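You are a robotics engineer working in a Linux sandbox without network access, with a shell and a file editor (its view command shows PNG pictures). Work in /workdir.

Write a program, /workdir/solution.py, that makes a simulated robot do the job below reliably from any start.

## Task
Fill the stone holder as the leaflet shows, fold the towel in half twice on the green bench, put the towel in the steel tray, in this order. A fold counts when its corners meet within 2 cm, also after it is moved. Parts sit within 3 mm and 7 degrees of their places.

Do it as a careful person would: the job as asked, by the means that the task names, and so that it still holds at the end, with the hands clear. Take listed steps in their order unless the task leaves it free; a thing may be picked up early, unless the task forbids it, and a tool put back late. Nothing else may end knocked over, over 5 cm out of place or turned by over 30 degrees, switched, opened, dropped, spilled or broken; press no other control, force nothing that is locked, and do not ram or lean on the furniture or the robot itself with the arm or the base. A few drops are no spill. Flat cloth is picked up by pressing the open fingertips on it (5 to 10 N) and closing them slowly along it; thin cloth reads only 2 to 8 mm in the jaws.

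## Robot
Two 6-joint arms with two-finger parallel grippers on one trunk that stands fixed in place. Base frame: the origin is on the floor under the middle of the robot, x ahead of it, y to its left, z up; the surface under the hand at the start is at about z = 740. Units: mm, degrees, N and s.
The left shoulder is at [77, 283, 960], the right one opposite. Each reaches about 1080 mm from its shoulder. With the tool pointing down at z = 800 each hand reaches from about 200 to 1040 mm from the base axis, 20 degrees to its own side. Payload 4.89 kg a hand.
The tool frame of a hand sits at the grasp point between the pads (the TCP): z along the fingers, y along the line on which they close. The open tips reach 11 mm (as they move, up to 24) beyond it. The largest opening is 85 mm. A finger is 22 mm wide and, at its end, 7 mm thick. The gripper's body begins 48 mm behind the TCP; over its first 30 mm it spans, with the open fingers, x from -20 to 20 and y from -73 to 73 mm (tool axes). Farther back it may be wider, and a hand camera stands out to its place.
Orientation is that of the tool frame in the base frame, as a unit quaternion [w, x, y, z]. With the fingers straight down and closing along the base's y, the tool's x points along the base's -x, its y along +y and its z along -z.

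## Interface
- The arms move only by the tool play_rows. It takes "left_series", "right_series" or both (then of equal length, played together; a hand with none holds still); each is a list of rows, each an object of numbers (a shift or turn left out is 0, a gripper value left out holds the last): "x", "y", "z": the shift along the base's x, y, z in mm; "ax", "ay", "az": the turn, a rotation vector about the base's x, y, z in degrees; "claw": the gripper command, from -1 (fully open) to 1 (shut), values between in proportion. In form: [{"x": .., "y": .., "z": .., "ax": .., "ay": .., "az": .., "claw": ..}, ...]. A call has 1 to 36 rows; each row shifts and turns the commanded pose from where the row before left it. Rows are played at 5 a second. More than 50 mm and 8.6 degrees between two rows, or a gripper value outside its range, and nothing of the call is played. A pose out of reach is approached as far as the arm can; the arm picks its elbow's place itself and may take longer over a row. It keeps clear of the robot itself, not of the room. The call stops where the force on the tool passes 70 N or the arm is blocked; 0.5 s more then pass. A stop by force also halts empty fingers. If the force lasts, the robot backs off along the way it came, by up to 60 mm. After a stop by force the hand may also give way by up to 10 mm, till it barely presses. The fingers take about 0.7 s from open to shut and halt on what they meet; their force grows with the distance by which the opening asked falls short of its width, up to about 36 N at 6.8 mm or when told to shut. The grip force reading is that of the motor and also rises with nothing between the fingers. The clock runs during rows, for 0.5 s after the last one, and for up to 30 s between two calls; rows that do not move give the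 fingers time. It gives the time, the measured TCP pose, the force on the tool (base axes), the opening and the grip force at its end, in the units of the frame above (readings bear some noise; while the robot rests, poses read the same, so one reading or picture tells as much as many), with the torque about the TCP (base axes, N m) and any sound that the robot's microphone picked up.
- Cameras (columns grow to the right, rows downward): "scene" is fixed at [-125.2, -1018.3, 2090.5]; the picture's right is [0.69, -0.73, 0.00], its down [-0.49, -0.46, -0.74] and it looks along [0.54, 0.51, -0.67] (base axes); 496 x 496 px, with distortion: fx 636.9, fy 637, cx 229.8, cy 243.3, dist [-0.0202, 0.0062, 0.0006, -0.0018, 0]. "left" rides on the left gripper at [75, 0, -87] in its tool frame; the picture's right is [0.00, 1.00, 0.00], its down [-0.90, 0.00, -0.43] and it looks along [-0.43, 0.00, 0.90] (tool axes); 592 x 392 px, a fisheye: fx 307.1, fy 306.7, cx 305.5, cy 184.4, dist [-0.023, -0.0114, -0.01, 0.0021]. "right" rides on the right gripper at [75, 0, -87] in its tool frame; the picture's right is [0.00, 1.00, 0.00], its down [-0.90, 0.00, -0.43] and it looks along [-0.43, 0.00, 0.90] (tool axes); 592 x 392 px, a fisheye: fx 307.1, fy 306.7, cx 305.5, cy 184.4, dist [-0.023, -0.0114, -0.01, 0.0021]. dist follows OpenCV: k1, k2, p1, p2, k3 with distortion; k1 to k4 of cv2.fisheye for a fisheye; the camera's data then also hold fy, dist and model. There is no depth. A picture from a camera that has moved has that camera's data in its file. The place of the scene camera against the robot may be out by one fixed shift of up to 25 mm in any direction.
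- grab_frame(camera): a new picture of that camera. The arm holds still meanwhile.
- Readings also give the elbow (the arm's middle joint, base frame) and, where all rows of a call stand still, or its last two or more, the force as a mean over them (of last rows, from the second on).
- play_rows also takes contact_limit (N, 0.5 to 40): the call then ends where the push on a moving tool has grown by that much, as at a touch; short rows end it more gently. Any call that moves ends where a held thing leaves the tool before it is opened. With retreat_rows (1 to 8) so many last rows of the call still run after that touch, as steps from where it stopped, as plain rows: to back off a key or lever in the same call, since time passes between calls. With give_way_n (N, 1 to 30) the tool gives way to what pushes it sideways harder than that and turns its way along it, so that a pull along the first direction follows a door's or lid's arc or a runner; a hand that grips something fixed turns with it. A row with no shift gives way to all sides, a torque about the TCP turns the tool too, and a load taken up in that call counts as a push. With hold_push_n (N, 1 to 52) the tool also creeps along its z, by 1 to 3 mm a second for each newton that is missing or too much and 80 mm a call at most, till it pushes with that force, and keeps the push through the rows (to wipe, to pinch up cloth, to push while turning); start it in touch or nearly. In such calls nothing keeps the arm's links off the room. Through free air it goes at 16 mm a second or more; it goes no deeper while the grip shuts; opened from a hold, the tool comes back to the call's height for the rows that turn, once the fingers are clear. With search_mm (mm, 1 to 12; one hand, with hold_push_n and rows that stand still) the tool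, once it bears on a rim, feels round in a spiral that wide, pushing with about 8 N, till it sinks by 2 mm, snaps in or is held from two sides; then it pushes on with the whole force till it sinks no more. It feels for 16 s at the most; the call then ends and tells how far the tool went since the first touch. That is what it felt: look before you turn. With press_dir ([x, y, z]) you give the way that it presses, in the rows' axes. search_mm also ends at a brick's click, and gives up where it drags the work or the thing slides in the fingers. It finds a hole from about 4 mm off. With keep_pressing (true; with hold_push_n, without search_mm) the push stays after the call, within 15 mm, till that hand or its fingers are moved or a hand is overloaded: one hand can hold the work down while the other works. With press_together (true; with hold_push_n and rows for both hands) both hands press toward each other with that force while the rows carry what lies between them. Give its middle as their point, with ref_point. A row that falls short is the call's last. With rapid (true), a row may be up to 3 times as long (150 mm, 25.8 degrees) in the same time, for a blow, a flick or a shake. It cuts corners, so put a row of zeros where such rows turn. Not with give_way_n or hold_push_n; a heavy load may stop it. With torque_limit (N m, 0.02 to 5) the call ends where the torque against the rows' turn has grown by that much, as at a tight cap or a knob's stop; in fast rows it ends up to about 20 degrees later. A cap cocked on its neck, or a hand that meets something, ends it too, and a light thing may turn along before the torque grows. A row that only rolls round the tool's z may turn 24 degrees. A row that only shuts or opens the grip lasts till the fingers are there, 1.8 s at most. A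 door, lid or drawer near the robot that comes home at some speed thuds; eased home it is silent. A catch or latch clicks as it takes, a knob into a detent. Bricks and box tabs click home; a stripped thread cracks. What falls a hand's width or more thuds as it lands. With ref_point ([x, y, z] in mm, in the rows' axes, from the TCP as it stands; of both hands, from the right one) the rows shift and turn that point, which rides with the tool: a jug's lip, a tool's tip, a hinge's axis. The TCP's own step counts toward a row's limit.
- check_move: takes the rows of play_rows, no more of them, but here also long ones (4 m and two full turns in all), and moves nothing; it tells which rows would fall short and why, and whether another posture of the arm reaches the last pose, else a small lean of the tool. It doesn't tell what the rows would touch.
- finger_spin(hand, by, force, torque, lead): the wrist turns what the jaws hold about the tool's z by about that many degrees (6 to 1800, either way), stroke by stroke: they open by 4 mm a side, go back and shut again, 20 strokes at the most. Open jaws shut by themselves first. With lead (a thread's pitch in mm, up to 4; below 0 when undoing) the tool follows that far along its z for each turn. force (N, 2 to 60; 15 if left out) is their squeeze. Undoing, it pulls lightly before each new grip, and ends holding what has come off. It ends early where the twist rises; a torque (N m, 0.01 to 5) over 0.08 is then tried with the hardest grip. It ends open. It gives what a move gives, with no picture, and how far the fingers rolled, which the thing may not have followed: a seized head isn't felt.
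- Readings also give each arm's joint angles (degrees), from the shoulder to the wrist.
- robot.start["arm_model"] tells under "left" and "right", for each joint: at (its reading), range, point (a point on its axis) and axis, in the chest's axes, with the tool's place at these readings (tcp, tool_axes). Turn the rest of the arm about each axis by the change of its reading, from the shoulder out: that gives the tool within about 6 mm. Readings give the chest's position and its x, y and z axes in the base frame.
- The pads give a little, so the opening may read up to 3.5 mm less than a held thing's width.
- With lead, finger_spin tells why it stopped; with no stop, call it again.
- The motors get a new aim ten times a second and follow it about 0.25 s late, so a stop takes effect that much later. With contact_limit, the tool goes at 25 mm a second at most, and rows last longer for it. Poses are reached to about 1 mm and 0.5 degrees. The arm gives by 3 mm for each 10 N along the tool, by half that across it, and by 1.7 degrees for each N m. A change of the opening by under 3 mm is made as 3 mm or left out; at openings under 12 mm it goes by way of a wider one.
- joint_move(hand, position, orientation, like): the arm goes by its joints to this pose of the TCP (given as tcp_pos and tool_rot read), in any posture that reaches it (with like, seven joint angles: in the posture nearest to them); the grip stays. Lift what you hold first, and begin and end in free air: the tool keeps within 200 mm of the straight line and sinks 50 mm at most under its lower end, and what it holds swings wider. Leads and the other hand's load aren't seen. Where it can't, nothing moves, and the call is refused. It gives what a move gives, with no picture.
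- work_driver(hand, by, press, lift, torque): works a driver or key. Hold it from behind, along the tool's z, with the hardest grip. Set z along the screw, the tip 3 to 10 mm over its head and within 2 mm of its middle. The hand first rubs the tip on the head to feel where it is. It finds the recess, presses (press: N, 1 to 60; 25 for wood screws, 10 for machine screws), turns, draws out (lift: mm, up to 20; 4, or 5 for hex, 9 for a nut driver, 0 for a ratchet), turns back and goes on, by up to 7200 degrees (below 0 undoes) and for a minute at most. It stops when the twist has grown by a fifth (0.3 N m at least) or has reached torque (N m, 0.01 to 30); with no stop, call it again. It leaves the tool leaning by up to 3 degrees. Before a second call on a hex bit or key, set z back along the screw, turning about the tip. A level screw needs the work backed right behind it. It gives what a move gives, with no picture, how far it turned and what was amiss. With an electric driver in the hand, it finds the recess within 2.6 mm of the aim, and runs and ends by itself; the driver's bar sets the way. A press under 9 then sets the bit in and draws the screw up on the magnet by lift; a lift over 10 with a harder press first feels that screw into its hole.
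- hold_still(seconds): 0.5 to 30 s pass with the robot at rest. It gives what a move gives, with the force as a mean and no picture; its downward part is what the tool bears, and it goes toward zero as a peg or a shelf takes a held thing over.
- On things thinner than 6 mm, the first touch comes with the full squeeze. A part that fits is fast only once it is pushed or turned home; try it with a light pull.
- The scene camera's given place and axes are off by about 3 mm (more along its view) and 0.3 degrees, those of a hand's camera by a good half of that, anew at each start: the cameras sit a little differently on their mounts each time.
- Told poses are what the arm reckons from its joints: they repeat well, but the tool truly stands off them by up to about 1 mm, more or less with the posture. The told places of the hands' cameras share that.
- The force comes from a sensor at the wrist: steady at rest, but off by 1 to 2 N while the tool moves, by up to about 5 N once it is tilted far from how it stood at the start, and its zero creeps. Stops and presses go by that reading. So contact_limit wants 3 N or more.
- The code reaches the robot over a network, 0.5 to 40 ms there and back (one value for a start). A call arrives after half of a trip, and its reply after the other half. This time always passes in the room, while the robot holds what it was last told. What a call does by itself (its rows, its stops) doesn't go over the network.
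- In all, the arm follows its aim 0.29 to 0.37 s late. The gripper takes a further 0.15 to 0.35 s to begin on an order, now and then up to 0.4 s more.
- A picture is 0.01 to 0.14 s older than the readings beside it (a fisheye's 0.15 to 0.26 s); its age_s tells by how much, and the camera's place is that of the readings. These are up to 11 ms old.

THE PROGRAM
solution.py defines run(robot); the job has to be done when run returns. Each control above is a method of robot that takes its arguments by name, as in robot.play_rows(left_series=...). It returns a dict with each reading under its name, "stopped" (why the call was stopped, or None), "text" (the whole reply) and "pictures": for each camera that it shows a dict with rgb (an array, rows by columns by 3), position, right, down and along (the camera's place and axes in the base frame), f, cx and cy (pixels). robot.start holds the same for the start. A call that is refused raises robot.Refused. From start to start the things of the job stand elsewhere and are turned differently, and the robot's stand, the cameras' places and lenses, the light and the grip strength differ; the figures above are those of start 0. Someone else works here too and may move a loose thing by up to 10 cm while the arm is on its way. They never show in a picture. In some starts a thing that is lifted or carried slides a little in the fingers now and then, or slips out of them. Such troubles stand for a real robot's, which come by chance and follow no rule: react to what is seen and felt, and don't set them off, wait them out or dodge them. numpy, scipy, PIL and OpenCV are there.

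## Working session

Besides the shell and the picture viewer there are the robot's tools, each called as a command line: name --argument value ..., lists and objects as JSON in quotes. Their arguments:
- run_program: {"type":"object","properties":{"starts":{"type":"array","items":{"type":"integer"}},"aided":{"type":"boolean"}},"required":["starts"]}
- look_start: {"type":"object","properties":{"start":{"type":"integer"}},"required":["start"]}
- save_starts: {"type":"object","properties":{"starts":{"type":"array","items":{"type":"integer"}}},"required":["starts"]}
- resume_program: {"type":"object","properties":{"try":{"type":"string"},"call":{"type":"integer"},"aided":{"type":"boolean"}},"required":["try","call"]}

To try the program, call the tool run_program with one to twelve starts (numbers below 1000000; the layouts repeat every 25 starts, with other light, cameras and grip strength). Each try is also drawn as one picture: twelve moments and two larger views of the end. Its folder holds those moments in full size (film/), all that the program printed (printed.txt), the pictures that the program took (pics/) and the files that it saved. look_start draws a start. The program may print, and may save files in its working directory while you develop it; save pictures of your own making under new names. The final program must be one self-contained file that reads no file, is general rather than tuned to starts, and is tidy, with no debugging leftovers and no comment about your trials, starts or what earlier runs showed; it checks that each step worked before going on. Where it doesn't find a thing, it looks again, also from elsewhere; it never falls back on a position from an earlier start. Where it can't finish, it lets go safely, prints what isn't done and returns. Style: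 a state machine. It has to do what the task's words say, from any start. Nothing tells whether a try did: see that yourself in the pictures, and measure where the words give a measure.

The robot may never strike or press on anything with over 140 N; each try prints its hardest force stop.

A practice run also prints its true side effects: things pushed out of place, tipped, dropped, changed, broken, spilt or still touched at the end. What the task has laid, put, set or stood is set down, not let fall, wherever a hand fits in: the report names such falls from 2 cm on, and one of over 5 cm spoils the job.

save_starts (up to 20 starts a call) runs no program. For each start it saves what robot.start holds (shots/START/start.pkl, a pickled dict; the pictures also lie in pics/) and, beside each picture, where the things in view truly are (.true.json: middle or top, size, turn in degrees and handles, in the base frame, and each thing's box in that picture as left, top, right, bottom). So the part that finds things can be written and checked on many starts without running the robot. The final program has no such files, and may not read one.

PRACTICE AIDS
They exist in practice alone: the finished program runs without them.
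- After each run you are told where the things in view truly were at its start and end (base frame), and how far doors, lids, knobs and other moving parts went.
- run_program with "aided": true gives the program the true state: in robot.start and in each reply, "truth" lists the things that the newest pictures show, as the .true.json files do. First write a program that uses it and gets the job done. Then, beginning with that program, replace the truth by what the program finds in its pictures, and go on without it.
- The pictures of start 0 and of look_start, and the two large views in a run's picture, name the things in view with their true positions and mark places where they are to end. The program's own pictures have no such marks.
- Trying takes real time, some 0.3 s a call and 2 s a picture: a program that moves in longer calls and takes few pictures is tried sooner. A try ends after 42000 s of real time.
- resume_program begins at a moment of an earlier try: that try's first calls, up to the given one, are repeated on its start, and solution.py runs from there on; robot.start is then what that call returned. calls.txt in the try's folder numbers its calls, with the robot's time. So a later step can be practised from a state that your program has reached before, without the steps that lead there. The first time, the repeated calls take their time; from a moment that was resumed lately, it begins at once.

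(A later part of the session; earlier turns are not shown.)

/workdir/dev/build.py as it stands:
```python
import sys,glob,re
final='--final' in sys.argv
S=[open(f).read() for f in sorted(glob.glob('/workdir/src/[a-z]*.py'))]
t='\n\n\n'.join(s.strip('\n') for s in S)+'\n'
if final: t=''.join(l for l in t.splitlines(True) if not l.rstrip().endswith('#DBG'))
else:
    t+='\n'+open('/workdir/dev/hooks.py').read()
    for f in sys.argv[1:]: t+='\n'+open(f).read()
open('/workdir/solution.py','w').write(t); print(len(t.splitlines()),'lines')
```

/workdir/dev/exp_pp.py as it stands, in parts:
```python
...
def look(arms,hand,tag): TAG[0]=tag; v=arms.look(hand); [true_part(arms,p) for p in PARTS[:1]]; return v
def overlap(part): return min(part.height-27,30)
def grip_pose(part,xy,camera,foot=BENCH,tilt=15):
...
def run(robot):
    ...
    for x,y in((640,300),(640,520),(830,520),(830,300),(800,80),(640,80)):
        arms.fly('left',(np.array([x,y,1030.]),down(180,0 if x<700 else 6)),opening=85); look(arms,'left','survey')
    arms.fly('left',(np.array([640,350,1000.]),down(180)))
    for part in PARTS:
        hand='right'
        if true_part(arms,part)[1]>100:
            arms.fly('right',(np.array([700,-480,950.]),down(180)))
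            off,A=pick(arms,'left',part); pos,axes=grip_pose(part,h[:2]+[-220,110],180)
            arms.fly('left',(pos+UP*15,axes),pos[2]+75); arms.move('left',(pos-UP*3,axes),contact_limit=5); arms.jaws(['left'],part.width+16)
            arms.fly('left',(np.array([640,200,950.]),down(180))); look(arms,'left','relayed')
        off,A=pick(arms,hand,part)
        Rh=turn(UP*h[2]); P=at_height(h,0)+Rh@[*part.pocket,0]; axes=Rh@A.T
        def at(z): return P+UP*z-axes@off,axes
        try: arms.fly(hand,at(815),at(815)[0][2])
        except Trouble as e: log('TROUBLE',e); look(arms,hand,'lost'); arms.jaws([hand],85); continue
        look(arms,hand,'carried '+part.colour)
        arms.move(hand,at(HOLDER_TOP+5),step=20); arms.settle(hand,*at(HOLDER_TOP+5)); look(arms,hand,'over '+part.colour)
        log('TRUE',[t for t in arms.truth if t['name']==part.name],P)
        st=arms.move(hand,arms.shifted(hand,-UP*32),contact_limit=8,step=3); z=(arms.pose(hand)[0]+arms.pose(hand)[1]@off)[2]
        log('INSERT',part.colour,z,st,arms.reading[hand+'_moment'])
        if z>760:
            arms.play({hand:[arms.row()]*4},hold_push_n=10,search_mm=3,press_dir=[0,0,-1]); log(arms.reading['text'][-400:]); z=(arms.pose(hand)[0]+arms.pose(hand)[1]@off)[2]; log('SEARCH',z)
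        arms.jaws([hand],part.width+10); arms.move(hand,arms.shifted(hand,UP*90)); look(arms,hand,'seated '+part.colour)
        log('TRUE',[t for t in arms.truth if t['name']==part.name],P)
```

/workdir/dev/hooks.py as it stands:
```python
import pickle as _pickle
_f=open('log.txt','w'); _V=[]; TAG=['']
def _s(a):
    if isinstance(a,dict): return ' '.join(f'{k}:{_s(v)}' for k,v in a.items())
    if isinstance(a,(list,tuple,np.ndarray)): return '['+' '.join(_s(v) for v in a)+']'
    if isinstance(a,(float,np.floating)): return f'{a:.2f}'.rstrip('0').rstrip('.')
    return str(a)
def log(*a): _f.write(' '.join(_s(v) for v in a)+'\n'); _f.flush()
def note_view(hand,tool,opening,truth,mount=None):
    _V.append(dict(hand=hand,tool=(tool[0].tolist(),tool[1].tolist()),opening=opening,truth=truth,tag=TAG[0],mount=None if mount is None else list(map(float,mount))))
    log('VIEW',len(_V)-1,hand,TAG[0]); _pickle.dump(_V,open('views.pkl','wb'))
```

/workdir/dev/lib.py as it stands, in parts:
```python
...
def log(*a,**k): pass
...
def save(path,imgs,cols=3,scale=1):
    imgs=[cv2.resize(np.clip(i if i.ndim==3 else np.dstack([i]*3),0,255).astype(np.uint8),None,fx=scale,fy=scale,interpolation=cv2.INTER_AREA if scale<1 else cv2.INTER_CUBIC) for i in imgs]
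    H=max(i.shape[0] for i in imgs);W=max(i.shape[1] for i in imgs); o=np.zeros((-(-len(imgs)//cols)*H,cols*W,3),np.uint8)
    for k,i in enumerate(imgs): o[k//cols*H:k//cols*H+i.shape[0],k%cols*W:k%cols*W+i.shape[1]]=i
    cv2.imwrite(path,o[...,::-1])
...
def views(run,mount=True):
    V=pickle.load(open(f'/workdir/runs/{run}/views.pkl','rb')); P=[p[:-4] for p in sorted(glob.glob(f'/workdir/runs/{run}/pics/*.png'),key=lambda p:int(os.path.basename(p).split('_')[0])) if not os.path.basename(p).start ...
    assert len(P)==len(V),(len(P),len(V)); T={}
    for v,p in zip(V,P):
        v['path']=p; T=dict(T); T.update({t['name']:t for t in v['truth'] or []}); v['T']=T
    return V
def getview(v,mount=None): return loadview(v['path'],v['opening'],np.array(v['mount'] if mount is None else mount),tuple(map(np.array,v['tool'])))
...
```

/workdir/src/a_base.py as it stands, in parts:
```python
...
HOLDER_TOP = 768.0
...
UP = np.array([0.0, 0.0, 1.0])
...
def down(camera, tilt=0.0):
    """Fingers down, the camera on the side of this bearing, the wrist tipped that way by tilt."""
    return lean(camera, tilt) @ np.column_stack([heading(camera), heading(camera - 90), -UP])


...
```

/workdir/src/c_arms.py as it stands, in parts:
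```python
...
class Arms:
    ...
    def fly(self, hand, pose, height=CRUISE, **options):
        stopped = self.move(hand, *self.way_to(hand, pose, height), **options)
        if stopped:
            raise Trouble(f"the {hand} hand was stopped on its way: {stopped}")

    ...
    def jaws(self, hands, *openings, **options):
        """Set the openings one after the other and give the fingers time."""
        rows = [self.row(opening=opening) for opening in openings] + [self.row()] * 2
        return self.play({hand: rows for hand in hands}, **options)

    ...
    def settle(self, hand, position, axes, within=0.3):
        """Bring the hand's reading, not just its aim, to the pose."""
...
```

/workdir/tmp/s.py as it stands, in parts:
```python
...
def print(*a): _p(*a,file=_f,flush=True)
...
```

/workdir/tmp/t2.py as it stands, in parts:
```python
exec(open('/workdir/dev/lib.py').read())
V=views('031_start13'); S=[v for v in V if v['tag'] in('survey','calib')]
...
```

View /workdir/tmp/s.png

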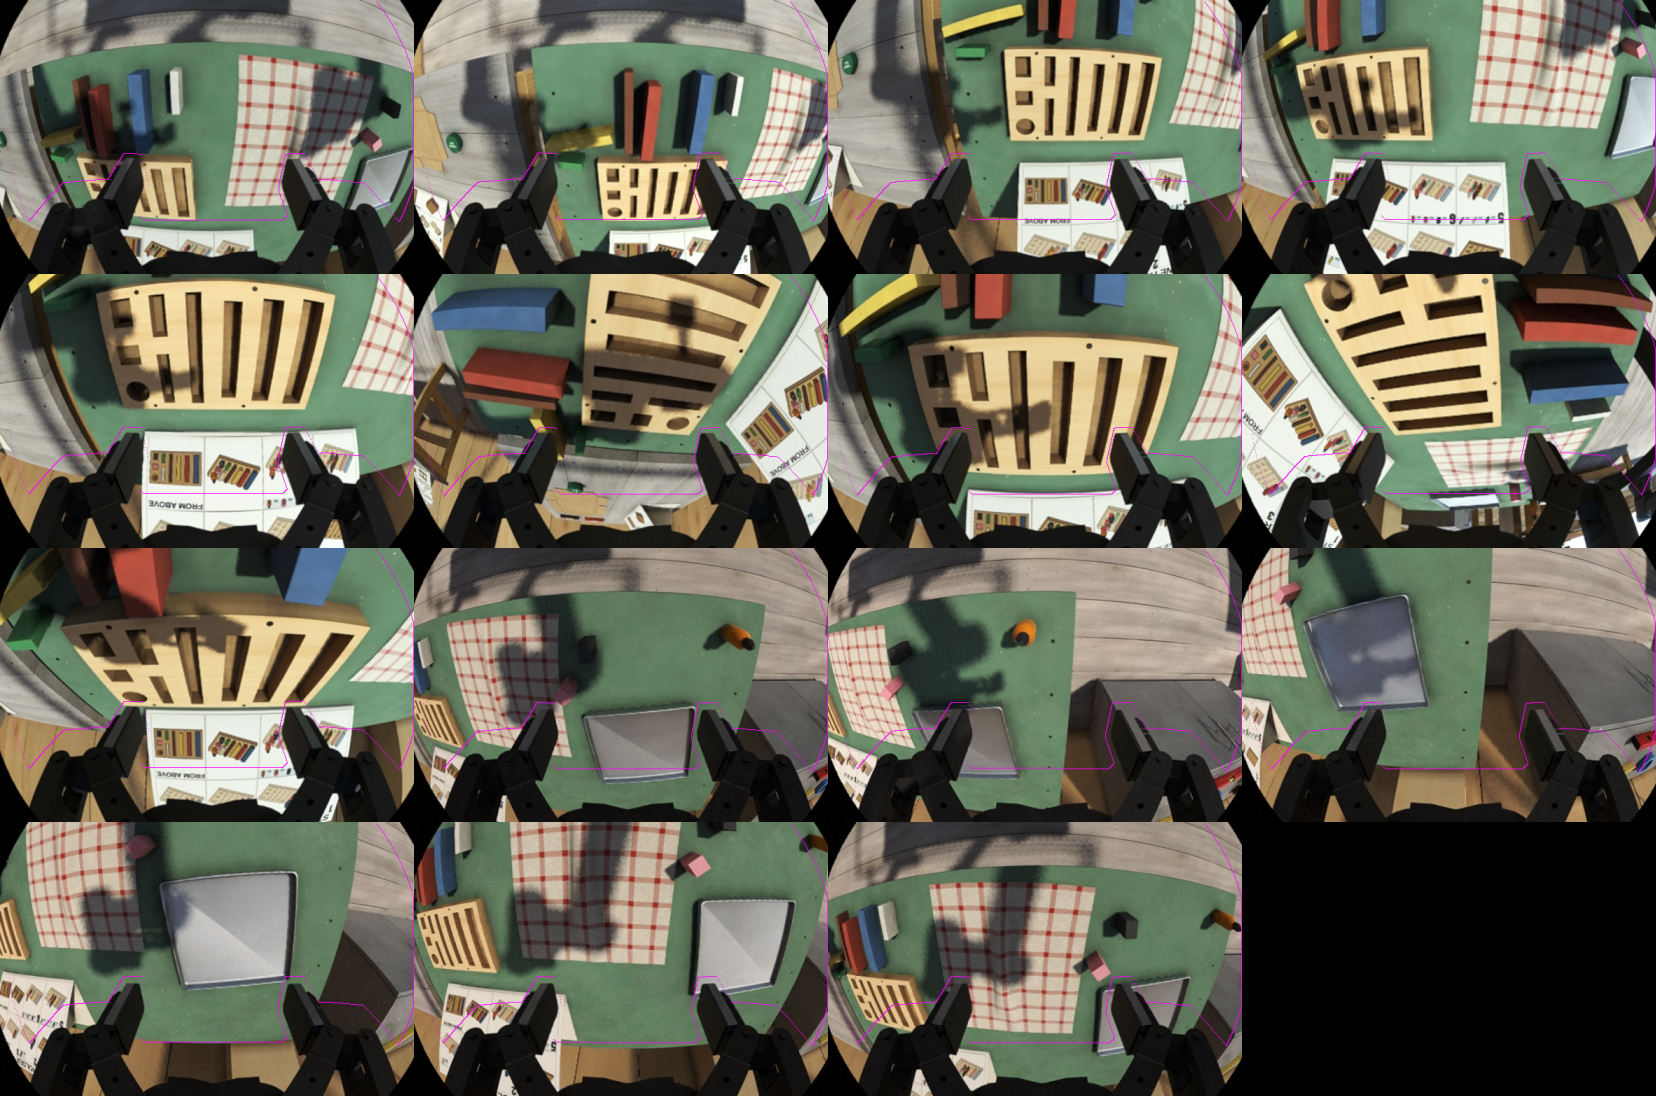

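View /workdir/tmp/s2.png

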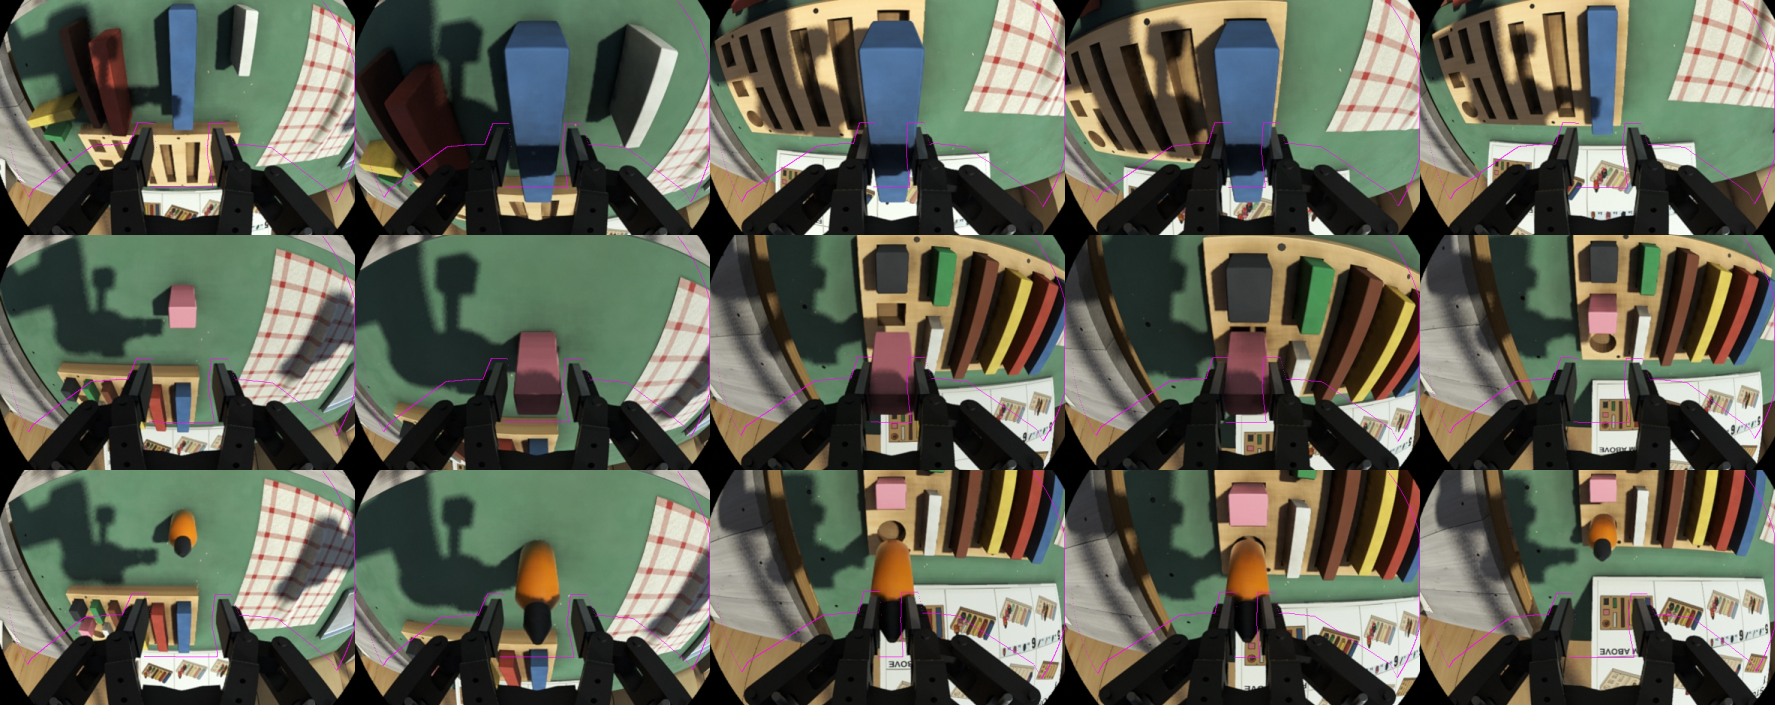

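```bash
cd /workdir
python3 - <<'E'
p='/workdir/dev/exp_pp.py'; s=open(p).read()
s=s.replace("def overlap(part): return min(part.height-27,30)","def overlap(part): return 52 if part.round else min(part.height-27,30)")
s=s.replace("""        except Trouble as e: log('TROUBLE',e); look(arms,hand,'lost'); arms.jaws([hand],85); continue
""","""        except Trouble as e:
            log('TROUBLE',e,arms.reading['text'][-300:]); look(arms,hand,'lost'); log('TRUE',[t for t in arms.truth if t['name']==part.name]); arms.jaws([hand],85)
            arms.fly(hand,(arms.aim[hand][0]+[0,0,120],down(180))); look(arms,hand,'lost2'); log('TRUE',[t for t in arms.truth if t['name']==part.name]); continue
""")
s=s.replace("""            arms.fly('left',(pos+UP*15,axes),pos[2]+75); arms""","""            try: arms.fly('left',(pos+UP*15,axes),pos[2]+75)
            except Trouble as e:
                log('TROUBLE',e,arms.reading['text'][-300:]); arms.jaws(['left'],85); arms.fly('left',(arms.aim['left'][0]+[0,0,120],down(180))); look(arms,'left','lost2'); log('TRUE',[t for t in arms.truth if t['name']==part.name]); arms.fly('left',(np.array([640,200,950.]),down(180))); continue
            arms""")
s=s.replace("arms.settle(hand,*at(HOLDER_TOP+5))","arms.settle(hand,*at(HOLDER_TOP+5),within=.5)")
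open(p,'w').write(s)
E
python3 dev/build.py dev/exp_pp.py; timeout 60 python3 dev/mock.py 8
```

```text
554 lines
mock ok t=211
```

run_program --starts '[27,53,105,132,160,190,217,248]' --aided true

```text
start 27: the program ran to its end; ended at 388 s after 320 calls; force stops 0; side effects: none; picture: runs/032_start27/film.png
truly, at the start (base frame, mm): coarse water stone middle [680.0, -268.0, 765.0], turned -68.0 degrees; medium water stone middle [714.0, -161.0, 765.0], turned -82.0 degrees; fine water stone middle [757.0, -530.0, 765.0], turned 80.0 degrees; leather strop middle [710.0, -374.0, 763.0], turned 80.0 degrees; long slip stone middle [745.0, -470.0, 762.0], turned 88.0 degrees; short slip stone middle [659.0, -465.0, 762.0], turned 55.0 degrees; rubbing stone middle [697.0, 347.0, 767.0], turned 175.0 degrees; polishing bar middle [688.0, 529.0, 770.0], turned 87.0 degrees; honing oil flask middle [640.0, 316.0, 790.0], turned -51.0 degrees; towel middle [805.0, 30.0, 742.0], its own corners [[628.0, 186.0, 741.0], [628.0, -126.0, 741.0], [983.0, -124.0, 741.0], [983.0, 186.0, 742.0]], 96% lying open; green bench top [935.0, 30.0, 740.0], turned -90.0 degrees; cloth tray top [869.0, 341.0, 744.0], turned -81.0 degrees; steel tray middle [869.0, 341.0, 751.0], turned -81.0 degrees
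truly, at the end (base frame, mm): coarse water stone middle [896.0, -201.0, 773.0], turned -90.0 degrees; medium water stone middle [896.0, -249.0, 773.0], turned -90.0 degrees; fine water stone middle [895.0, -293.0, 783.0], turned 90.0 degrees; leather strop middle [894.0, -336.0, 771.0], turned 90.0 degrees; long slip stone middle [931.0, -375.0, 770.0], turned 90.0 degrees; short slip stone middle [844.0, -376.0, 770.0], turned 90.0 degrees; rubbing stone middle [836.0, -420.0, 775.0], turned 90.0 degrees; polishing bar middle [893.0, -420.0, 778.0], turned 90.0 degrees; honing oil flask middle [950.0, -420.0, 798.0], turned -51.0 degrees; towel middle [805.0, 30.0, 742.0], its own corners [[628.0, 186.0, 741.0], [628.0, -126.0, 741.0], [983.0, -124.0, 741.0], [983.0, 186.0, 742.0]], 96% lying open; green bench top [935.0, 30.0, 740.0], turned -90.0 degrees; cloth tray top [869.0, 341.0, 744.0], turned -81.0 degrees; stone holder leaflet middle [1100.0, -256.0, 873.0], turned -88.0 degrees; steel tray middle [869.0, 341.0, 751.0], turned -81.0 degrees

start 53: the program ran to its end; ended at 377 s after 317 calls; force stops 0; side effects: none; picture: runs/032_start53/film.png
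truly, at the start (base frame, mm): coarse water stone middle [711.0, -235.0, 765.0], turned -86.0 degrees; medium water stone middle [721.0, -298.0, 765.0], turned -88.0 degrees; fine water stone middle [722.0, -398.0, 765.0], turned -108.0 degrees; leather strop middle [604.0, -446.0, 763.0], turned -12.0 degrees; long slip stone middle [659.0, -162.0, 762.0], turned 61.0 degrees; short slip stone middle [664.0, -475.0, 762.0], turned 8.0 degrees; rubbing stone middle [624.0, 239.0, 767.0], turned -179.0 degrees; polishing bar middle [672.0, 301.0, 770.0], turned 42.0 degrees; honing oil flask middle [695.0, 488.0, 790.0], turned 5.0 degrees; towel middle [805.0, 30.0, 742.0], its own corners [[628.0, 186.0, 741.0], [628.0, -126.0, 741.0], [983.0, -125.0, 741.0], [983.0, 186.0, 742.0]], 96% lying open; green bench top [935.0, 30.0, 740.0], turned -90.0 degrees; cloth tray top [913.0, 381.0, 744.0], turned -69.0 degrees; steel tray middle [913.0, 381.0, 751.0], turned -69.0 degrees
truly, at the end (base frame, mm): coarse water stone middle [895.0, -203.0, 773.0], turned -90.0 degrees; medium water stone middle [895.0, -251.0, 773.0], turned -90.0 degrees; fine water stone middle [895.0, -295.0, 773.0], turned -90.0 degrees; leather strop middle [895.0, -337.0, 771.0], turned -90.0 degrees; long slip stone middle [932.0, -377.0, 770.0], turned 90.0 degrees; short slip stone middle [845.0, -376.0, 770.0], turned 90.0 degrees; rubbing stone middle [836.0, -420.0, 775.0], turned -90.0 degrees; polishing bar middle [893.0, -420.0, 778.0], turned 90.0 degrees; honing oil flask middle [951.0, -420.0, 798.0], turned 5.0 degrees; towel middle [805.0, 30.0, 742.0], its own corners [[628.0, 186.0, 741.0], [628.0, -126.0, 741.0], [983.0, -125.0, 741.0], [983.0, 186.0, 742.0]],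 96% lying open; green bench top [935.0, 30.0, 740.0], turned -90.0 degrees; cloth tray top [913.0, 381.0, 744.0], turned -69.0 degrees; stone holder leaflet middle [1115.0, -233.0, 873.0], turned -91.0 degrees; steel tray middle [913.0, 381.0, 751.0], turned -69.0 degrees

start 105: the program ran to its end; ended at 381 s after 309 calls; force stops 0; side effects: none; picture: runs/032_start105/film.png
truly, at the start (base frame, mm): coarse water stone middle [751.0, -142.0, 765.0], turned -93.0 degrees; medium water stone middle [756.0, -87.0, 765.0], turned 90.0 degrees; fine water stone middle [673.0, -278.0, 765.0], turned -169.0 degrees; leather strop middle [827.0, -266.0, 763.0], turned 5.0 degrees; long slip stone middle [656.0, -399.0, 762.0], turned -157.0 degrees; short slip stone middle [739.0, -393.0, 762.0], turned -66.0 degrees; rubbing stone middle [681.0, 459.0, 767.0], turned -150.0 degrees; polishing bar middle [739.0, 307.0, 770.0], turned -139.0 degrees; honing oil flask middle [734.0, 518.0, 790.0], turned 74.0 degrees; towel middle [855.0, 130.0, 742.0], its own corners [[678.0, 286.0, 741.0], [678.0, -26.0, 741.0], [1033.0, -25.0, 741.0], [1033.0, 286.0, 742.0]], 96% lying open; green bench top [985.0, 130.0, 740.0], turned -90.0 degrees; cloth tray top [916.0, 451.0, 744.0], turned -82.0 degrees
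truly, at the end (base frame, mm): coarse water stone middle [944.0, -103.0, 773.0], turned -90.0 degrees; medium water stone middle [945.0, -151.0, 773.0], turned 90.0 degrees; fine water stone middle [945.0, -194.0, 773.0], turned -90.0 degrees; leather strop middle [945.0, -236.0, 771.0], turned 90.0 degrees; long slip stone middle [982.0, -276.0, 770.0], turned -90.0 degrees; short slip stone middle [895.0, -277.0, 770.0], turned -90.0 degrees; rubbing stone middle [887.0, -320.0, 775.0], turned -89.0 degrees; polishing bar middle [943.0, -320.0, 778.0], turned -90.0 degrees; honing oil flask middle [1001.0, -321.0, 798.0], turned 75.0 degrees; towel middle [855.0, 130.0, 742.0], its own corners [[678.0, 286.0, 741.0], [678.0, -26.0, 741.0], [1033.0, -25.0, 741.0], [1033.0, 286.0, 742.0]], 96% lying open; green bench top [985.0, 130.0, 740.0], turned -90.0 degrees; cloth tray top [916.0, 451.0, 744.0], turned -82.0 degrees; stone holder leaflet middle [1152.0, -220.0, 873.0], turned -93.0 degrees; steel tray middle [916.0, 451.0, 751.0], turned -82.0 degrees

start 132: the program crashed; ended at 342 s after 285 calls; force stops 0; side effects: none; picture: runs/032_start132/film.png
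truly, at the start (base frame, mm): coarse water stone middle [749.0, -143.0, 765.0], turned 132.0 degrees; medium water stone middle [677.0, -258.0, 765.0], turned 85.0 degrees; fine water stone middle [687.0, -397.0, 765.0], turned -70.0 degrees; leather strop middle [712.0, -327.0, 763.0], turned -93.0 degrees; long slip stone middle [722.0, -475.0, 762.0], turned 77.0 degrees; short slip stone middle [884.0, -447.0, 762.0], turned -60.0 degrees; rubbing stone middle [619.0, 397.0, 767.0], turned -64.0 degrees; polishing bar middle [621.0, 481.0, 770.0], turned 83.0 degrees; honing oil flask middle [617.0, 270.0, 790.0], turned -173.0 degrees; towel middle [833.0, 109.0, 742.0], its own corners [[652.0, 260.0, 741.0], [661.0, -52.0, 741.0], [1015.0, -41.0, 741.0], [1006.0, 270.0, 742.0]], 96% lying open; green bench top [935.0, 80.0, 740.0], turned -90.0 degrees; cloth tray top [813.0, 446.0, 744.0], turned -117.0 degrees; steel tray middle [813.0, 446.0, 751.0], turned -117.0 degrees
truly, at the end (base frame, mm): coarse water stone middle [894.0, -151.0, 773.0], turned 90.0 degrees; medium water stone middle [894.0, -199.0, 773.0], turned 90.0 degrees; fine water stone middle [894.0, -243.0, 773.0], turned -90.0 degrees; leather strop middle [894.0, -285.0, 771.0], turned -90.0 degrees; long slip stone middle [932.0, -325.0, 770.0], turned 90.0 degrees; short slip stone middle [844.0, -325.0, 770.0], turned -90.0 degrees; rubbing stone middle [836.0, -369.0, 775.0], turned -90.0 degrees; polishing bar middle [893.0, -369.0, 778.0], turned 90.0 degrees; honing oil flask middle [603.0, 209.0, 757.0], turned 167.0 degrees; towel middle [833.0, 109.0, 742.0], its own corners [[652.0, 260.0, 741.0], [661.0, -52.0, 741.0], [1015.0, -41.0, 741.0], [1006.0, 270.0, 742.0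]], 96% lying open; green bench top [935.0, 80.0, 740.0], turned -90.0 degrees; cloth tray top [813.0, 446.0, 744.0], turned -117.0 degrees; steel tray middle [813.0, 446.0, 751.0], turned -117.0 degrees
Traceback (most recent call last):
  File "solution.py", line 539, in run
    off,A=pick(arms,hand,part)
          ~~~~^^^^^^^^^^^^^^^^
  File "solution.py", line 508, in pick
    pos,axes=grip_pose(part,p,cam); arms.fly(hand,(pos+UP*100,axes),opening=part.width+16); look(arms,hand,'above '+part.colour)
                                    ~~~~~~~~^^^^^^^^^^^^^^^^^^^^^^^^^^^^^^^^^^^^^^^^^^^^^^
  File "solution.py", line 450, in fly
    stopped = self.move(hand, *self.way_to(hand, pose, height), **options)
  File "solution.py", line 437, in move
    return self.follow({hand: poses}, **options)
           ~~~~~~~~~~~^^^^^^^^^^^^^^^^^^^^^^^^^^
  File "solution.py", line 431, in follow
    stopped = self.play({hand: some[first:first + 36] for hand, some in rows.items()}, **options)
  File "solution.py", line 415, in play
    raise Trouble("a pose is out of the arm's reach")
<run_path>.Trouble: a pose is out of the arm's reach

start 160: the program ran to its end; ended at 353 s after 286 calls; force stops 0; side effects: none; picture: runs/032_start160/film.png
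truly, at the start (base frame, mm): coarse water stone middle [675.0, -160.0, 765.0], turned 101.0 degrees; medium water stone middle [702.0, -96.0, 765.0], turned 86.0 degrees; fine water stone middle [691.0, -465.0, 765.0], turned 103.0 degrees; leather strop middle [683.0, -358.0, 763.0], turned -99.0 degrees; long slip stone middle [685.0, -271.0, 762.0], turned -9.0 degrees; short slip stone middle [746.0, -269.0, 762.0], turned -167.0 degrees; rubbing stone middle [765.0, 474.0, 767.0], turned 109.0 degrees; polishing bar middle [741.0, 613.0, 770.0], turned 74.0 degrees; honing oil flask middle [746.0, 388.0, 790.0], turned 36.0 degrees; towel middle [805.0, 80.0, 742.0], its own corners [[628.0, 236.0, 741.0], [628.0, -76.0, 741.0], [983.0, -75.0, 741.0], [983.0, 236.0, 742.0]], 96% lying open; green bench top [935.0, 80.0, 740.0], turned -90.0 degrees; cloth tray top [945.0, 387.0, 744.0], turned -94.0 degrees
truly, at the end (base frame, mm): coarse water stone middle [894.0, -152.0, 773.0], turned 90.0 degrees; medium water stone middle [896.0, -200.0, 773.0], turned 91.0 degrees; fine water stone middle [894.0, -244.0, 773.0], turned 90.0 degrees; leather strop middle [895.0, -285.0, 771.0], turned -90.0 degrees; long slip stone middle [932.0, -326.0, 770.0], turned -90.0 degrees; short slip stone middle [844.0, -326.0, 770.0], turned -90.0 degrees; rubbing stone middle [761.0, 422.0, 767.0], turned 106.0 degrees; polishing bar middle [893.0, -370.0, 778.0], turned 90.0 degrees; honing oil flask middle [951.0, -370.0, 798.0], turned 37.0 degrees; towel middle [805.0, 80.0, 742.0], its own corners [[628.0, 236.0, 741.0], [628.0, -76.0, 741.0], [983.0, -75.0, 741.0], [983.0, 236.0, 742.0]], 96% lying open; green bench top [935.0, 80.0, 740.0], turned -90.0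 degrees; cloth tray top [945.0, 387.0, 744.0], turned -94.0 degrees; stone holder leaflet middle [1109.0, -267.0, 873.0], turned -85.0 degrees; steel tray middle [945.0, 387.0, 751.0], turned -94.0 degrees

start 190: the program ran to its end; ended at 363 s after 304 calls; force stops 0; side effects: none; picture: runs/032_start190/film.png
truly, at the start (base frame, mm): coarse water stone middle [728.0, -223.0, 765.0], turned -67.0 degrees; medium water stone middle [702.0, -391.0, 765.0], turned -83.0 degrees; fine water stone middle [696.0, -510.0, 765.0], turned 15.0 degrees; leather strop middle [605.0, -388.0, 763.0], turned -1.0 degrees; long slip stone middle [614.0, -522.0, 762.0], turned 44.0 degrees; short slip stone middle [828.0, -518.0, 762.0], turned -115.0 degrees; rubbing stone middle [726.0, 271.0, 767.0], turned -134.0 degrees; polishing bar middle [626.0, 218.0, 770.0], turned -104.0 degrees; honing oil flask middle [712.0, 398.0, 790.0], turned -66.0 degrees; towel middle [787.0, 2.0, 742.0], its own corners [[627.0, 175.0, 741.0], [595.0, -135.0, 741.0], [949.0, -170.0, 741.0], [980.0, 139.0, 742.0]], 96% lying open; green bench top [935.0, -20.0, 740.0], turned -90.0 degrees; cloth tray top [926.0, 354.0, 744.0], turned -110.0 degrees
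truly, at the end (base frame, mm): coarse water stone middle [895.0, -253.0, 773.0], turned -90.0 degrees; medium water stone middle [895.0, -301.0, 773.0], turned -90.0 degrees; fine water stone middle [895.0, -345.0, 773.0], turned 90.0 degrees; leather strop middle [894.0, -387.0, 771.0], turned -90.0 degrees; long slip stone middle [932.0, -426.0, 770.0], turned 90.0 degrees; short slip stone middle [846.0, -427.0, 770.0], turned -90.0 degrees; rubbing stone middle [838.0, -471.0, 775.0], turned -90.0 degrees; polishing bar middle [894.0, -471.0, 778.0], turned -90.0 degrees; honing oil flask middle [732.0, 163.0, 758.0], turned 17.0 degrees; towel middle [787.0, 2.0, 742.0], its own corners [[627.0, 175.0, 741.0], [595.0, -135.0, 741.0], [949.0, -170.0, 741.0], [980.0, 139.0, 742.0]], 96% lying open; green bench top [935.0, -20.0, 740.0], turned -90.0 degrees; cloth tray top [926.0, 354.0, 744.0], turned -110.0 degrees; steel tray middle [926.0, 354.0, 751.0], turned -110.0 degrees

start 217: the program crashed; ended at 69 s after 60 calls; force stops 0; side effects: none; picture: runs/032_start217/film.png
truly, at the start (base frame, mm): coarse water stone middle [790.0, -184.0, 765.0], turned -62.0 degrees; medium water stone middle [774.0, -434.0, 765.0], turned -61.0 degrees; fine water stone middle [675.0, -358.0, 765.0], turned -173.0 degrees; leather strop middle [734.0, -506.0, 763.0], turned 94.0 degrees; long slip stone middle [776.0, -336.0, 762.0], turned -39.0 degrees; short slip stone middle [687.0, -167.0, 762.0], turned 7.0 degrees; rubbing stone middle [682.0, 419.0, 767.0], turned -158.0 degrees; polishing bar middle [797.0, 554.0, 770.0], turned 42.0 degrees; honing oil flask middle [737.0, 256.0, 790.0], turned -2.0 degrees; towel middle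 [855.0, 30.0, 742.0], its own corners [[678.0, 186.0, 741.0], [678.0, -126.0, 741.0], [1033.0, -125.0, 741.0], [1033.0, 186.0, 742.0]], 96% lying open; cloth tray top [919.0, 339.0, 744.0], turned -100.0 degrees; steel tray middle [919.0, 339.0, 751.0], turned -100.0 degrees
truly, at the end (base frame, mm): coarse water stone middle [860.0, -240.0, 781.0], turned -50.0 degrees; medium water stone middle [774.0, -434.0, 765.0], turned -61.0 degrees; fine water stone middle [675.0, -358.0, 765.0], turned -173.0 degrees; leather strop middle [734.0, -506.0, 763.0], turned 94.0 degrees; long slip stone middle [776.0, -336.0, 762.0], turned -39.0 degrees; short slip stone middle [687.0, -167.0, 762.0], turned 7.0 degrees; rubbing stone middle [682.0, 419.0, 767.0], turned -158.0 degrees; polishing bar middle [797.0, 554.0, 770.0], turned 42.0 degrees; honing oil flask middle [737.0, 256.0, 790.0], turned -2.0 degrees; towel middle [855.0, 30.0, 742.0], its own corners [[678.0, 186.0, 741.0], [678.0, -126.0, 741.0], [1033.0, -125.0, 741.0], [1033.0, 186.0, 742.0]], 96% lying open; green bench top [985.0, 30.0, 740.0], turned -90.0 degrees; cloth tray top [919.0, 339.0, 744.0], turned -100.0 degrees; stone holder leaflet middle [1179.0, -333.0, 873.0], turned -83.0 degrees; steel tray middle [919.0, 339.0, 751.0], turned -100.0 degrees
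Traceback (most recent call last):
  File "solution.py", line 542, in run
    try: arms.fly(hand,at(815),at(815)[0][2])
         ~~~~~~~~^^^^^^^^^^^^^^^^^^^^^^^^^^^^
  File "solution.py", line 452, in fly
    raise Trouble(f"the {hand} hand was stopped on its way: {stopped}")
<run_path>.Trouble: the right hand was stopped on its way: stopped in row 6 (right hand): the held thing left the tool; the commanded pose is now the measured one

During handling of the above exception, another exception occurred:

Traceback (most recent call last):
  File "solution.py", line 545, in run
    arms.fly(hand,(arms.aim[hand][0]+[0,0,120],down(180))); look(arms,hand,'lost2'); log('TRUE',[t for t in arms.truth if t['name']==part.name]); continue
    ~~~~~~~~^^^^^^^^^^^^^^^^^^^^^^^^^^^^^^^^^^^^^^^^^^^^^^
  File "solution.py", line 450, in fly
    stopped = self.move(hand, *self.way_to(hand, pose, height), **options)
  File "solution.py", line 437, in move
    return self.follow({hand: poses}, **options)
           ~~~~~~~~~~~^^^^^^^^^^^^^^^^^^^^^^^^^^
  File "solution.py", line 431, in follow
    stopped = self.play({hand: some[first:first + 36] for hand, some in rows.items()}, **options)
  File "solution.py", line 415, in play
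    raise Trouble("a pose is out of the arm's reach")
<run_path>.Trouble: a pose is out of the arm's reach

start 248: the program ran to its end; ended at 370 s after 311 calls; force stops 0; side effects: none; picture: runs/032_start248/film.png
truly, at the start (base frame, mm): coarse water stone middle [730.0, -57.0, 765.0], turned -92.0 degrees; medium water stone middle [704.0, -177.0, 765.0], turned -94.0 degrees; fine water stone middle [914.0, -366.0, 765.0], turned -111.0 degrees; leather strop middle [678.0, -229.0, 763.0], turned -85.0 degrees; long slip stone middle [675.0, -336.0, 762.0], turned 61.0 degrees; short slip stone middle [668.0, -276.0, 762.0], turned -82.0 degrees; rubbing stone middle [727.0, 369.0, 767.0], turned -4.0 degrees; polishing bar middle [677.0, 472.0, 770.0], turned 82.0 degrees; honing oil flask middle [624.0, 581.0, 790.0], turned -128.0 degrees; towel middle [818.0, 203.0, 742.0], its own corners [[641.0, 358.0, 741.0], [643.0, 46.0, 741.0], [998.0, 50.0, 741.0], [995.0, 360.0, 742.0]], 95% lying open; green bench top [935.0, 180.0, 740.0], turned -90.0 degrees; cloth tray top [886.0, 551.0, 744.0], turned -102.0 degrees; steel tray middle [886.0, 551.0, 751.0], turned -102.0 degrees
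truly, at the end (base frame, mm): coarse water stone middle [894.0, -51.0, 773.0], turned -90.0 degrees; medium water stone middle [894.0, -99.0, 773.0], turned -90.0 degrees; fine water stone middle [895.0, -143.0, 773.0], turned -90.0 degrees; leather strop middle [731.0, -224.0, 763.0], turned -87.0 degrees; long slip stone middle [932.0, -225.0, 770.0], turned 90.0 degrees; short slip stone middle [845.0, -225.0, 770.0], turned -90.0 degrees; rubbing stone middle [837.0, -269.0, 775.0], turned -90.0 degrees; polishing bar middle [893.0, -269.0, 778.0], turned 90.0 degrees; honing oil flask middle [952.0, -269.0, 798.0], turned -126.0 degrees; towel middle [818.0, 203.0, 742.0], its own corners [[641.0, 358.0, 741.0], [643.0, 46.0, 741.0], [998.0, 50.0, 741.0], [995.0, 360.0, 742.0]], 95% lying open; green bench top [935.0, 180.0, 740.0], turned -90.0 degrees; cloth tray top [886.0, 551.0, 744.0], turned -102.0 degrees; stone holder leaflet middle [1146.0, -145.0, 873.0], turned -88.0 degrees
```

```bash
cd /workdir; for s in 132 160 190 217 248; do echo == $s; grep -B3 -A12 'TROUBLE' runs/032_start$s/log.txt | grep -v VIEW | grep 'TRUE\|left the tool\|GRIP' | grep -v '^TROUBLE' | cut -c1-190; done; grep -B12 'SHORT' runs/032_start132/log.txt | cut -c1-170 | tail -9;  echo; grep -h 'INSERT\|SEARCH\|MOVED' runs/032*/log.txt | awk '$1!="INSERT" || $3>749 || $3<747' | cut -c1-60; grep -B8 -A9 'INSERT yellow' runs/032_start27/log.txt | cut -c1-170; grep -h measured runs/032*/log.txt
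```

```text
== 132
== 160
GRIP black 24 24.1 25
play left:[[739.3 323.7 864.4] 0 [-0.4 -0.5 -0.2]] 20  stopped in row 6 (left hand): the held thing left the tool; the commanded pose is now the   250.9
stopped in row 6 (left hand): the held thing left the tool; the commanded pose is now the measured one
TRUE [name:rubbing stone centre:[760 423 767] size:[24 34 55] yaw:107 tilt:0 foot_top_z:[740 795]]
== 190
GRIP orange 34 34.1 38.6
play left:[[692.6 141.2 886.9] 0 [0.8 1.2 0.3]] 20  stopped in row 9 (left hand): the held thing left the tool; the commanded pose is now the   356.6
stopped in row 9 (left hand): the held thing left the tool; the commanded pose is now the measured one
TRUE [name:honing oil flask centre:[732 163 758] size:[34 34 100] yaw:17 tilt:89 foot_top_z:[737 778]]
== 217
GRIP blue 26 26 37.9
play right:[[938.6 -201.7 865.4] 0 [0 0.3 0.6]] 6  stopped in row 6 (right hand): the held thing left the tool; the commanded pose is now the  64.2
stopped in row 6 (right hand): the held thing left the tool; the commanded pose is now the measured one
TRUE [name:coarse water stone centre:[860 -240 781] size:[26 150 50] yaw:-50 tilt:90 foot_top_z:[768 794]]
== 248
GRIP brown 15 14.7 33.5
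play right:[[792.4 -204.8 864.3] 0 [0.1 0.6 0]] 8  stopped in row 6 (right hand): the held thing left the tool; the commanded pose is now the  150.8
stopped in row 6 (right hand): the held thing left the tool; the commanded pose is now the measured one
TRUE [name:leather strop centre:[731 -224 763] size:[15 150 46] yaw:-87 tilt:0 foot_top_z:[740 786]]
TRUE [name:leather strop centre:[731 -224 763] size:[15 150 46] yaw:-87 tilt:0 foot_top_z:[740 786]]
VIEW 62 left astride orange
play left:[[598.6 209 811.4] 0 [0.4 -0.1 0.2]] 3    328
GRIP orange 34 0 29.2
play left:[[669.4 -151.7 825.4] 0 [0.5 -0.1 0.1]] 14    331.4
play left:[[669.5 -151.2 808.1] 0 [0.2 0.1 0.1]] 1 contact_limit:5   332.8
play left:[[669.5 -151.2 807.9] 49.8 [0.2 -0.1 0.2]] 3    334.7
play left:[[639.5 199.7 948.9] 49.8 [0.2 -0.1 -0.4]] 11    337.6
VIEW 63 left relayed
play right:[[612.7 133 916.3] 50.2 [5.1 -18.5 2]] 16   SHORT 342.4

INSERT pink 749.79 stopped in row 11 (right hand): the force
INSERT red 760.6 stopped in row 8 (right hand): the force on
SEARCH 746.79
INSERT brown 752.73 stopped in row 11 (right hand): the forc
INSERT white 752.73 stopped in row 11 (right hand): the forc
INSERT blue 762.88 stopped in row 7 (right hand): the force 
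SEARCH 754.99
INSERT red 763.7 stopped in row 6 (right hand): the force on
SEARCH 746.93
INSERT yellow 766.21 stopped in row 6 (right hand): the forc
SEARCH 757.19
GRIP yellow 18 18 33.3
play right:[[890.1 -295.8 865.7] 18 [-1.1 -0.7 -3.2]] 10    130.4
VIEW 27 right carried yellow
play right:[[891.3 -294.5 823.1] 18 [-1.3 -0.5 -2.8]] 3    133.5
play right:[[889.9 -293.8 823.4] 18 [-1 -0.4 -3.4]] 1    135.3
VIEW 28 right over yellow
TRUE [name:fine water stone centre:[893 -294 798] size:[18 130 50] yaw:90 tilt:0 foot_top_z:[773 823]] [893.9 -293.81 0]
play right:[[890.4 -293.1 816.6] 18 [-1.4 -0.9 -3.3]] 11 contact_limit:8 stopped in row 6 (right hand): the force on the tool changed by as much as was asked; the   137.9
INSERT yellow 766.21 stopped in row 6 (right hand): the force on the tool changed by as much as was asked; the commanded pose now lies on the row's line, as far along as 
play right:[[892.2 -293.6 807.7] 18 [-1.5 -0.8 -3.2]] 4 hold_push_n:10 search_mm:3 press_dir:[0 0 -1] stopped in row 4 (right hand): it sank and bears again, or is held f
-0.4]
right_elbow: [400.1, -416.1, 1216.1]
right joints allow a turn about the tool's z of: [170.0, -170.0]
the right tool went since the first touch: [2.2, 0.1, -7.3]
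chest position: [-0.2, -0.1, 960.0]
chest axes: [[1.0, 0.0001, 0.0], [-0.0001, 1.0, 0.0], [0.0, 0.0, 1.0]]
stopped in row 4 (right hand): it sank and bears again, or is held from two sides; the commanded pose is now the measured one
SEARCH 757.19
measured [944.18 -213.28 0.13 767.49 -1.27 -0.81 0.76 -0.31 0.21 -0.35 0.36] [0.96 0.96 0.97 0.97 0.81]
measured [894.12 -261.38 0.02 767.61 0.79 1.15 -2.27 -0.13 0.13 0.03 0.43] [0.96 0.91 0.92 0.95 0.84]
measured [894.28 -262.41 0.08 768.77 0.25 2.32 0.53 -0.13 0.13 -0.07 0.33] [0.98 0.98 0.96 0.98 0.79]
stopped in row 4 (right hand): it sank and bears again, or is held from two sides; the commanded pose is now the measured one
TROUBLE the left hand was stopped on its way: stopped in row 6 (left hand): the held thing left the tool; the commanded pose is now the measured one .1, -464.1, 1350.2]
stopped in row 6 (left hand): the held thing left the tool; the commanded pose is now the measured one
measured [894.66 -363.31 0.01 768.8 -0.57 -1.12 -2.92 0 0.24 -0.16 0.51] [0.97 0.97 0.98 0.94 0.88]
TROUBLE the left hand was stopped on its way: stopped in row 9 (left hand): the held thing left the tool; the commanded pose is now the measured one 4.1, -464.1, 1349.9]
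stopped in row 9 (left hand): the held thing left the tool; the commanded pose is now the measured one
measured [944.31 -312.83 0.06 768.04 0.36 0.13 -0.47 -0.29 0.09 0.11 0.3] [0.97 0.96 0.9 0.93 0.82]
TROUBLE the right hand was stopped on its way: stopped in row 6 (right hand): the held thing left the tool; the commanded pose is now the measured one : [418.9, -376.1, 1184.1]
stopped in row 6 (right hand): the held thing left the tool; the commanded pose is now the measured one
measured [894.7 -160.98 0.06 768.05 -1.69 -0.1 2.53 -0.03 0.18 -0.1 0.14] [0.97 0.93 0.98 0.94 0.88]
TROUBLE the right hand was stopped on its way: stopped in row 6 (right hand): the held thing left the tool; the commanded pose is now the measured one 1, -382.2, 1290.1]
stopped in row 6 (right hand): the held thing left the tool; the commanded pose is now the measured one
measured [893.93 -312.06 0.12 767.47 -1.84 0.42 -1.25 -0.09 0.27 -0 0.44] [0.9 0.96 0.91 0.93 0.82]
stopped in row 4 (right hand): it sank and bears again, or is held from two sides; the commanded pose is now the measured one
stopped in row 4 (right hand): it sank and bears again, or is held from two sides; the commanded pose is now the measured one
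stopped in row 4 (right hand): it sank and bears again, or is held from two sides; the commanded pose is now the measured one
measured [894.82 -312.52 -0.12 767.77 1.57 -0.7 1.06 -0.13 -0.03 -0.07 0.3] [0.99 0.96 0.94 0.99 0.82]
```

```bash
cd /workdir; grep -B14 'astride orange' runs/032_start132/log.txt | cut -c1-190 | tail -9; for s in 160 190 217 248; do grep -B1 -A3 'GRIP' runs/032_start$s/log.txt | grep -B3 'left the tool' | cut -c1-120; done; grep -h 'MOVED' runs/03[12]*/log.txt; tail -12 runs/032_start132/calls.txt | cut -c1-200; cat > tmp/t3.py <<'E'
exec(open('/workdir/dev/lib.py').read())
I=[]
for r,tags in(('032_start132',('above orange','astride orange','relayed')),('032_start190',('lost2',)),('032_start217',('lost',)),('032_start248',('lost2',))):
    V=views(r)
    for t in tags: I.append(getview([v for v in V if v['tag']==t][-1]).rgb)
save('tmp/s.png',I,3,.7)
for r in sorted(glob.glob('runs/03[12]*')):
    V=views(r[5:]); 
    for a,b in zip(V,V[1:]):
        for n,t in b['T'].items():
            if 'centre' in t and n in a['T'] and np.linalg.norm(np.subtract(t['centre'],a['T'][n]['centre']))>3 and not b['tag'].startswith(('carried','over','seated','relayed')) and not a['tag'].startswith('relayed'): print(r,a['tag'],b['tag'],n,a['T'][n]['centre'],t['centre'],t.get('tilt'))
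E
python3 tmp/t3.py
```

```text
play right:[[887.7 -369.4 892.9] 38 [1.1 0.2 0.8]] 2    315.4
VIEW 60 right seated pink
TRUE [name:polishing bar centre:[893 -369 778] size:[28 26 60] yaw:90 tilt:0 foot_top_z:[748 808]] [892.45 -369.08 0]
play right:[[699.8 -480.1 948.9] 38 [0.2 0.2 0.3]] 7    318.6
play left:[[598.6 208.9 910.8] 50.2 [0.7 -0.1 0]] 2    320.3
VIEW 61 left above orange
play left:[[598.4 208.6 850.7] 50.2 [0.3 -0.1 -0.5]] 2    322.4
play left:[[598.5 209 811.3] 50.2 [0.4 -0.2 0.3]] 1 contact_limit:10   324.7
VIEW 62 left astride orange
--
play left:[[761.5 472.1 789.9] 24.1 [0.1 -0.8 1]] 3    249
GRIP black 24 24.1 25
play left:[[739.3 323.7 864.4] 0 [-0.4 -0.5 -0.2]] 20  stopped in row 6 (left hand): the held thing left the tool; the c
TROUBLE the left hand was stopped on its way: stopped in row 6 (left hand): the held thing left the tool; the commanded 
--
play left:[[706.9 396.3 811.9] 34.1 [0.3 1.2 1]] 3    354.4
GRIP orange 34 34.1 38.6
play left:[[692.6 141.2 886.9] 0 [0.8 1.2 0.3]] 20  stopped in row 9 (left hand): the held thing left the tool; the comm
TROUBLE the left hand was stopped on its way: stopped in row 9 (left hand): the held thing left the tool; the commanded 
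play right:[[786.4 -185 790.1] 26 [0.8 0.8 0.6]] 3    62.2
GRIP blue 26 26 37.9
play right:[[938.6 -201.7 865.4] 0 [0 0.3 0.6]] 6  stopped in row 6 (right hand): the held thing left the tool; the comm
TROUBLE the right hand was stopped on its way: stopped in row 6 (right hand): the held thing left the tool; the commande
--
play right:[[673.4 -228.9 789.8] 14.7 [-0.5 0.9 0.8]] 3    149
GRIP brown 15 14.7 33.5
play right:[[792.4 -204.8 864.3] 0 [0.1 0.6 0]] 8  stopped in row 6 (right hand): the held thing left the tool; the comm
TROUBLE the right hand was stopped on its way: stopped in row 6 (right hand): the held thing left the tool; the commande
274 322.4 s play_rows
275 324.7 s play_rows
276 325.7 s hold_still
277 325.7 s grab_frame
278 328.0 s play_rows
279 331.4 s play_rows
280 332.8 s play_rows
281 334.7 s play_rows
282 337.6 s play_rows
283 338.6 s hold_still
284 338.6 s grab_frame
285 342.4 s play_rows
runs/032_start160 astride black lost2 rubbing stone [765.0, 474.0, 767.0] [760.0, 423.0, 767.0] 0
runs/032_start190 astride orange lost2 honing oil flask [712.0, 398.0, 790.0] [732.0, 163.0, 758.0] 89
runs/032_start217 astride blue lost coarse water stone [790.0, -184.0, 765.0] [860.0, -240.0, 781.0] 90
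runs/032_start248 astride brown lost leather strop [678.0, -229.0, 763.0] [731.0, -224.0, 763.0] 0
```

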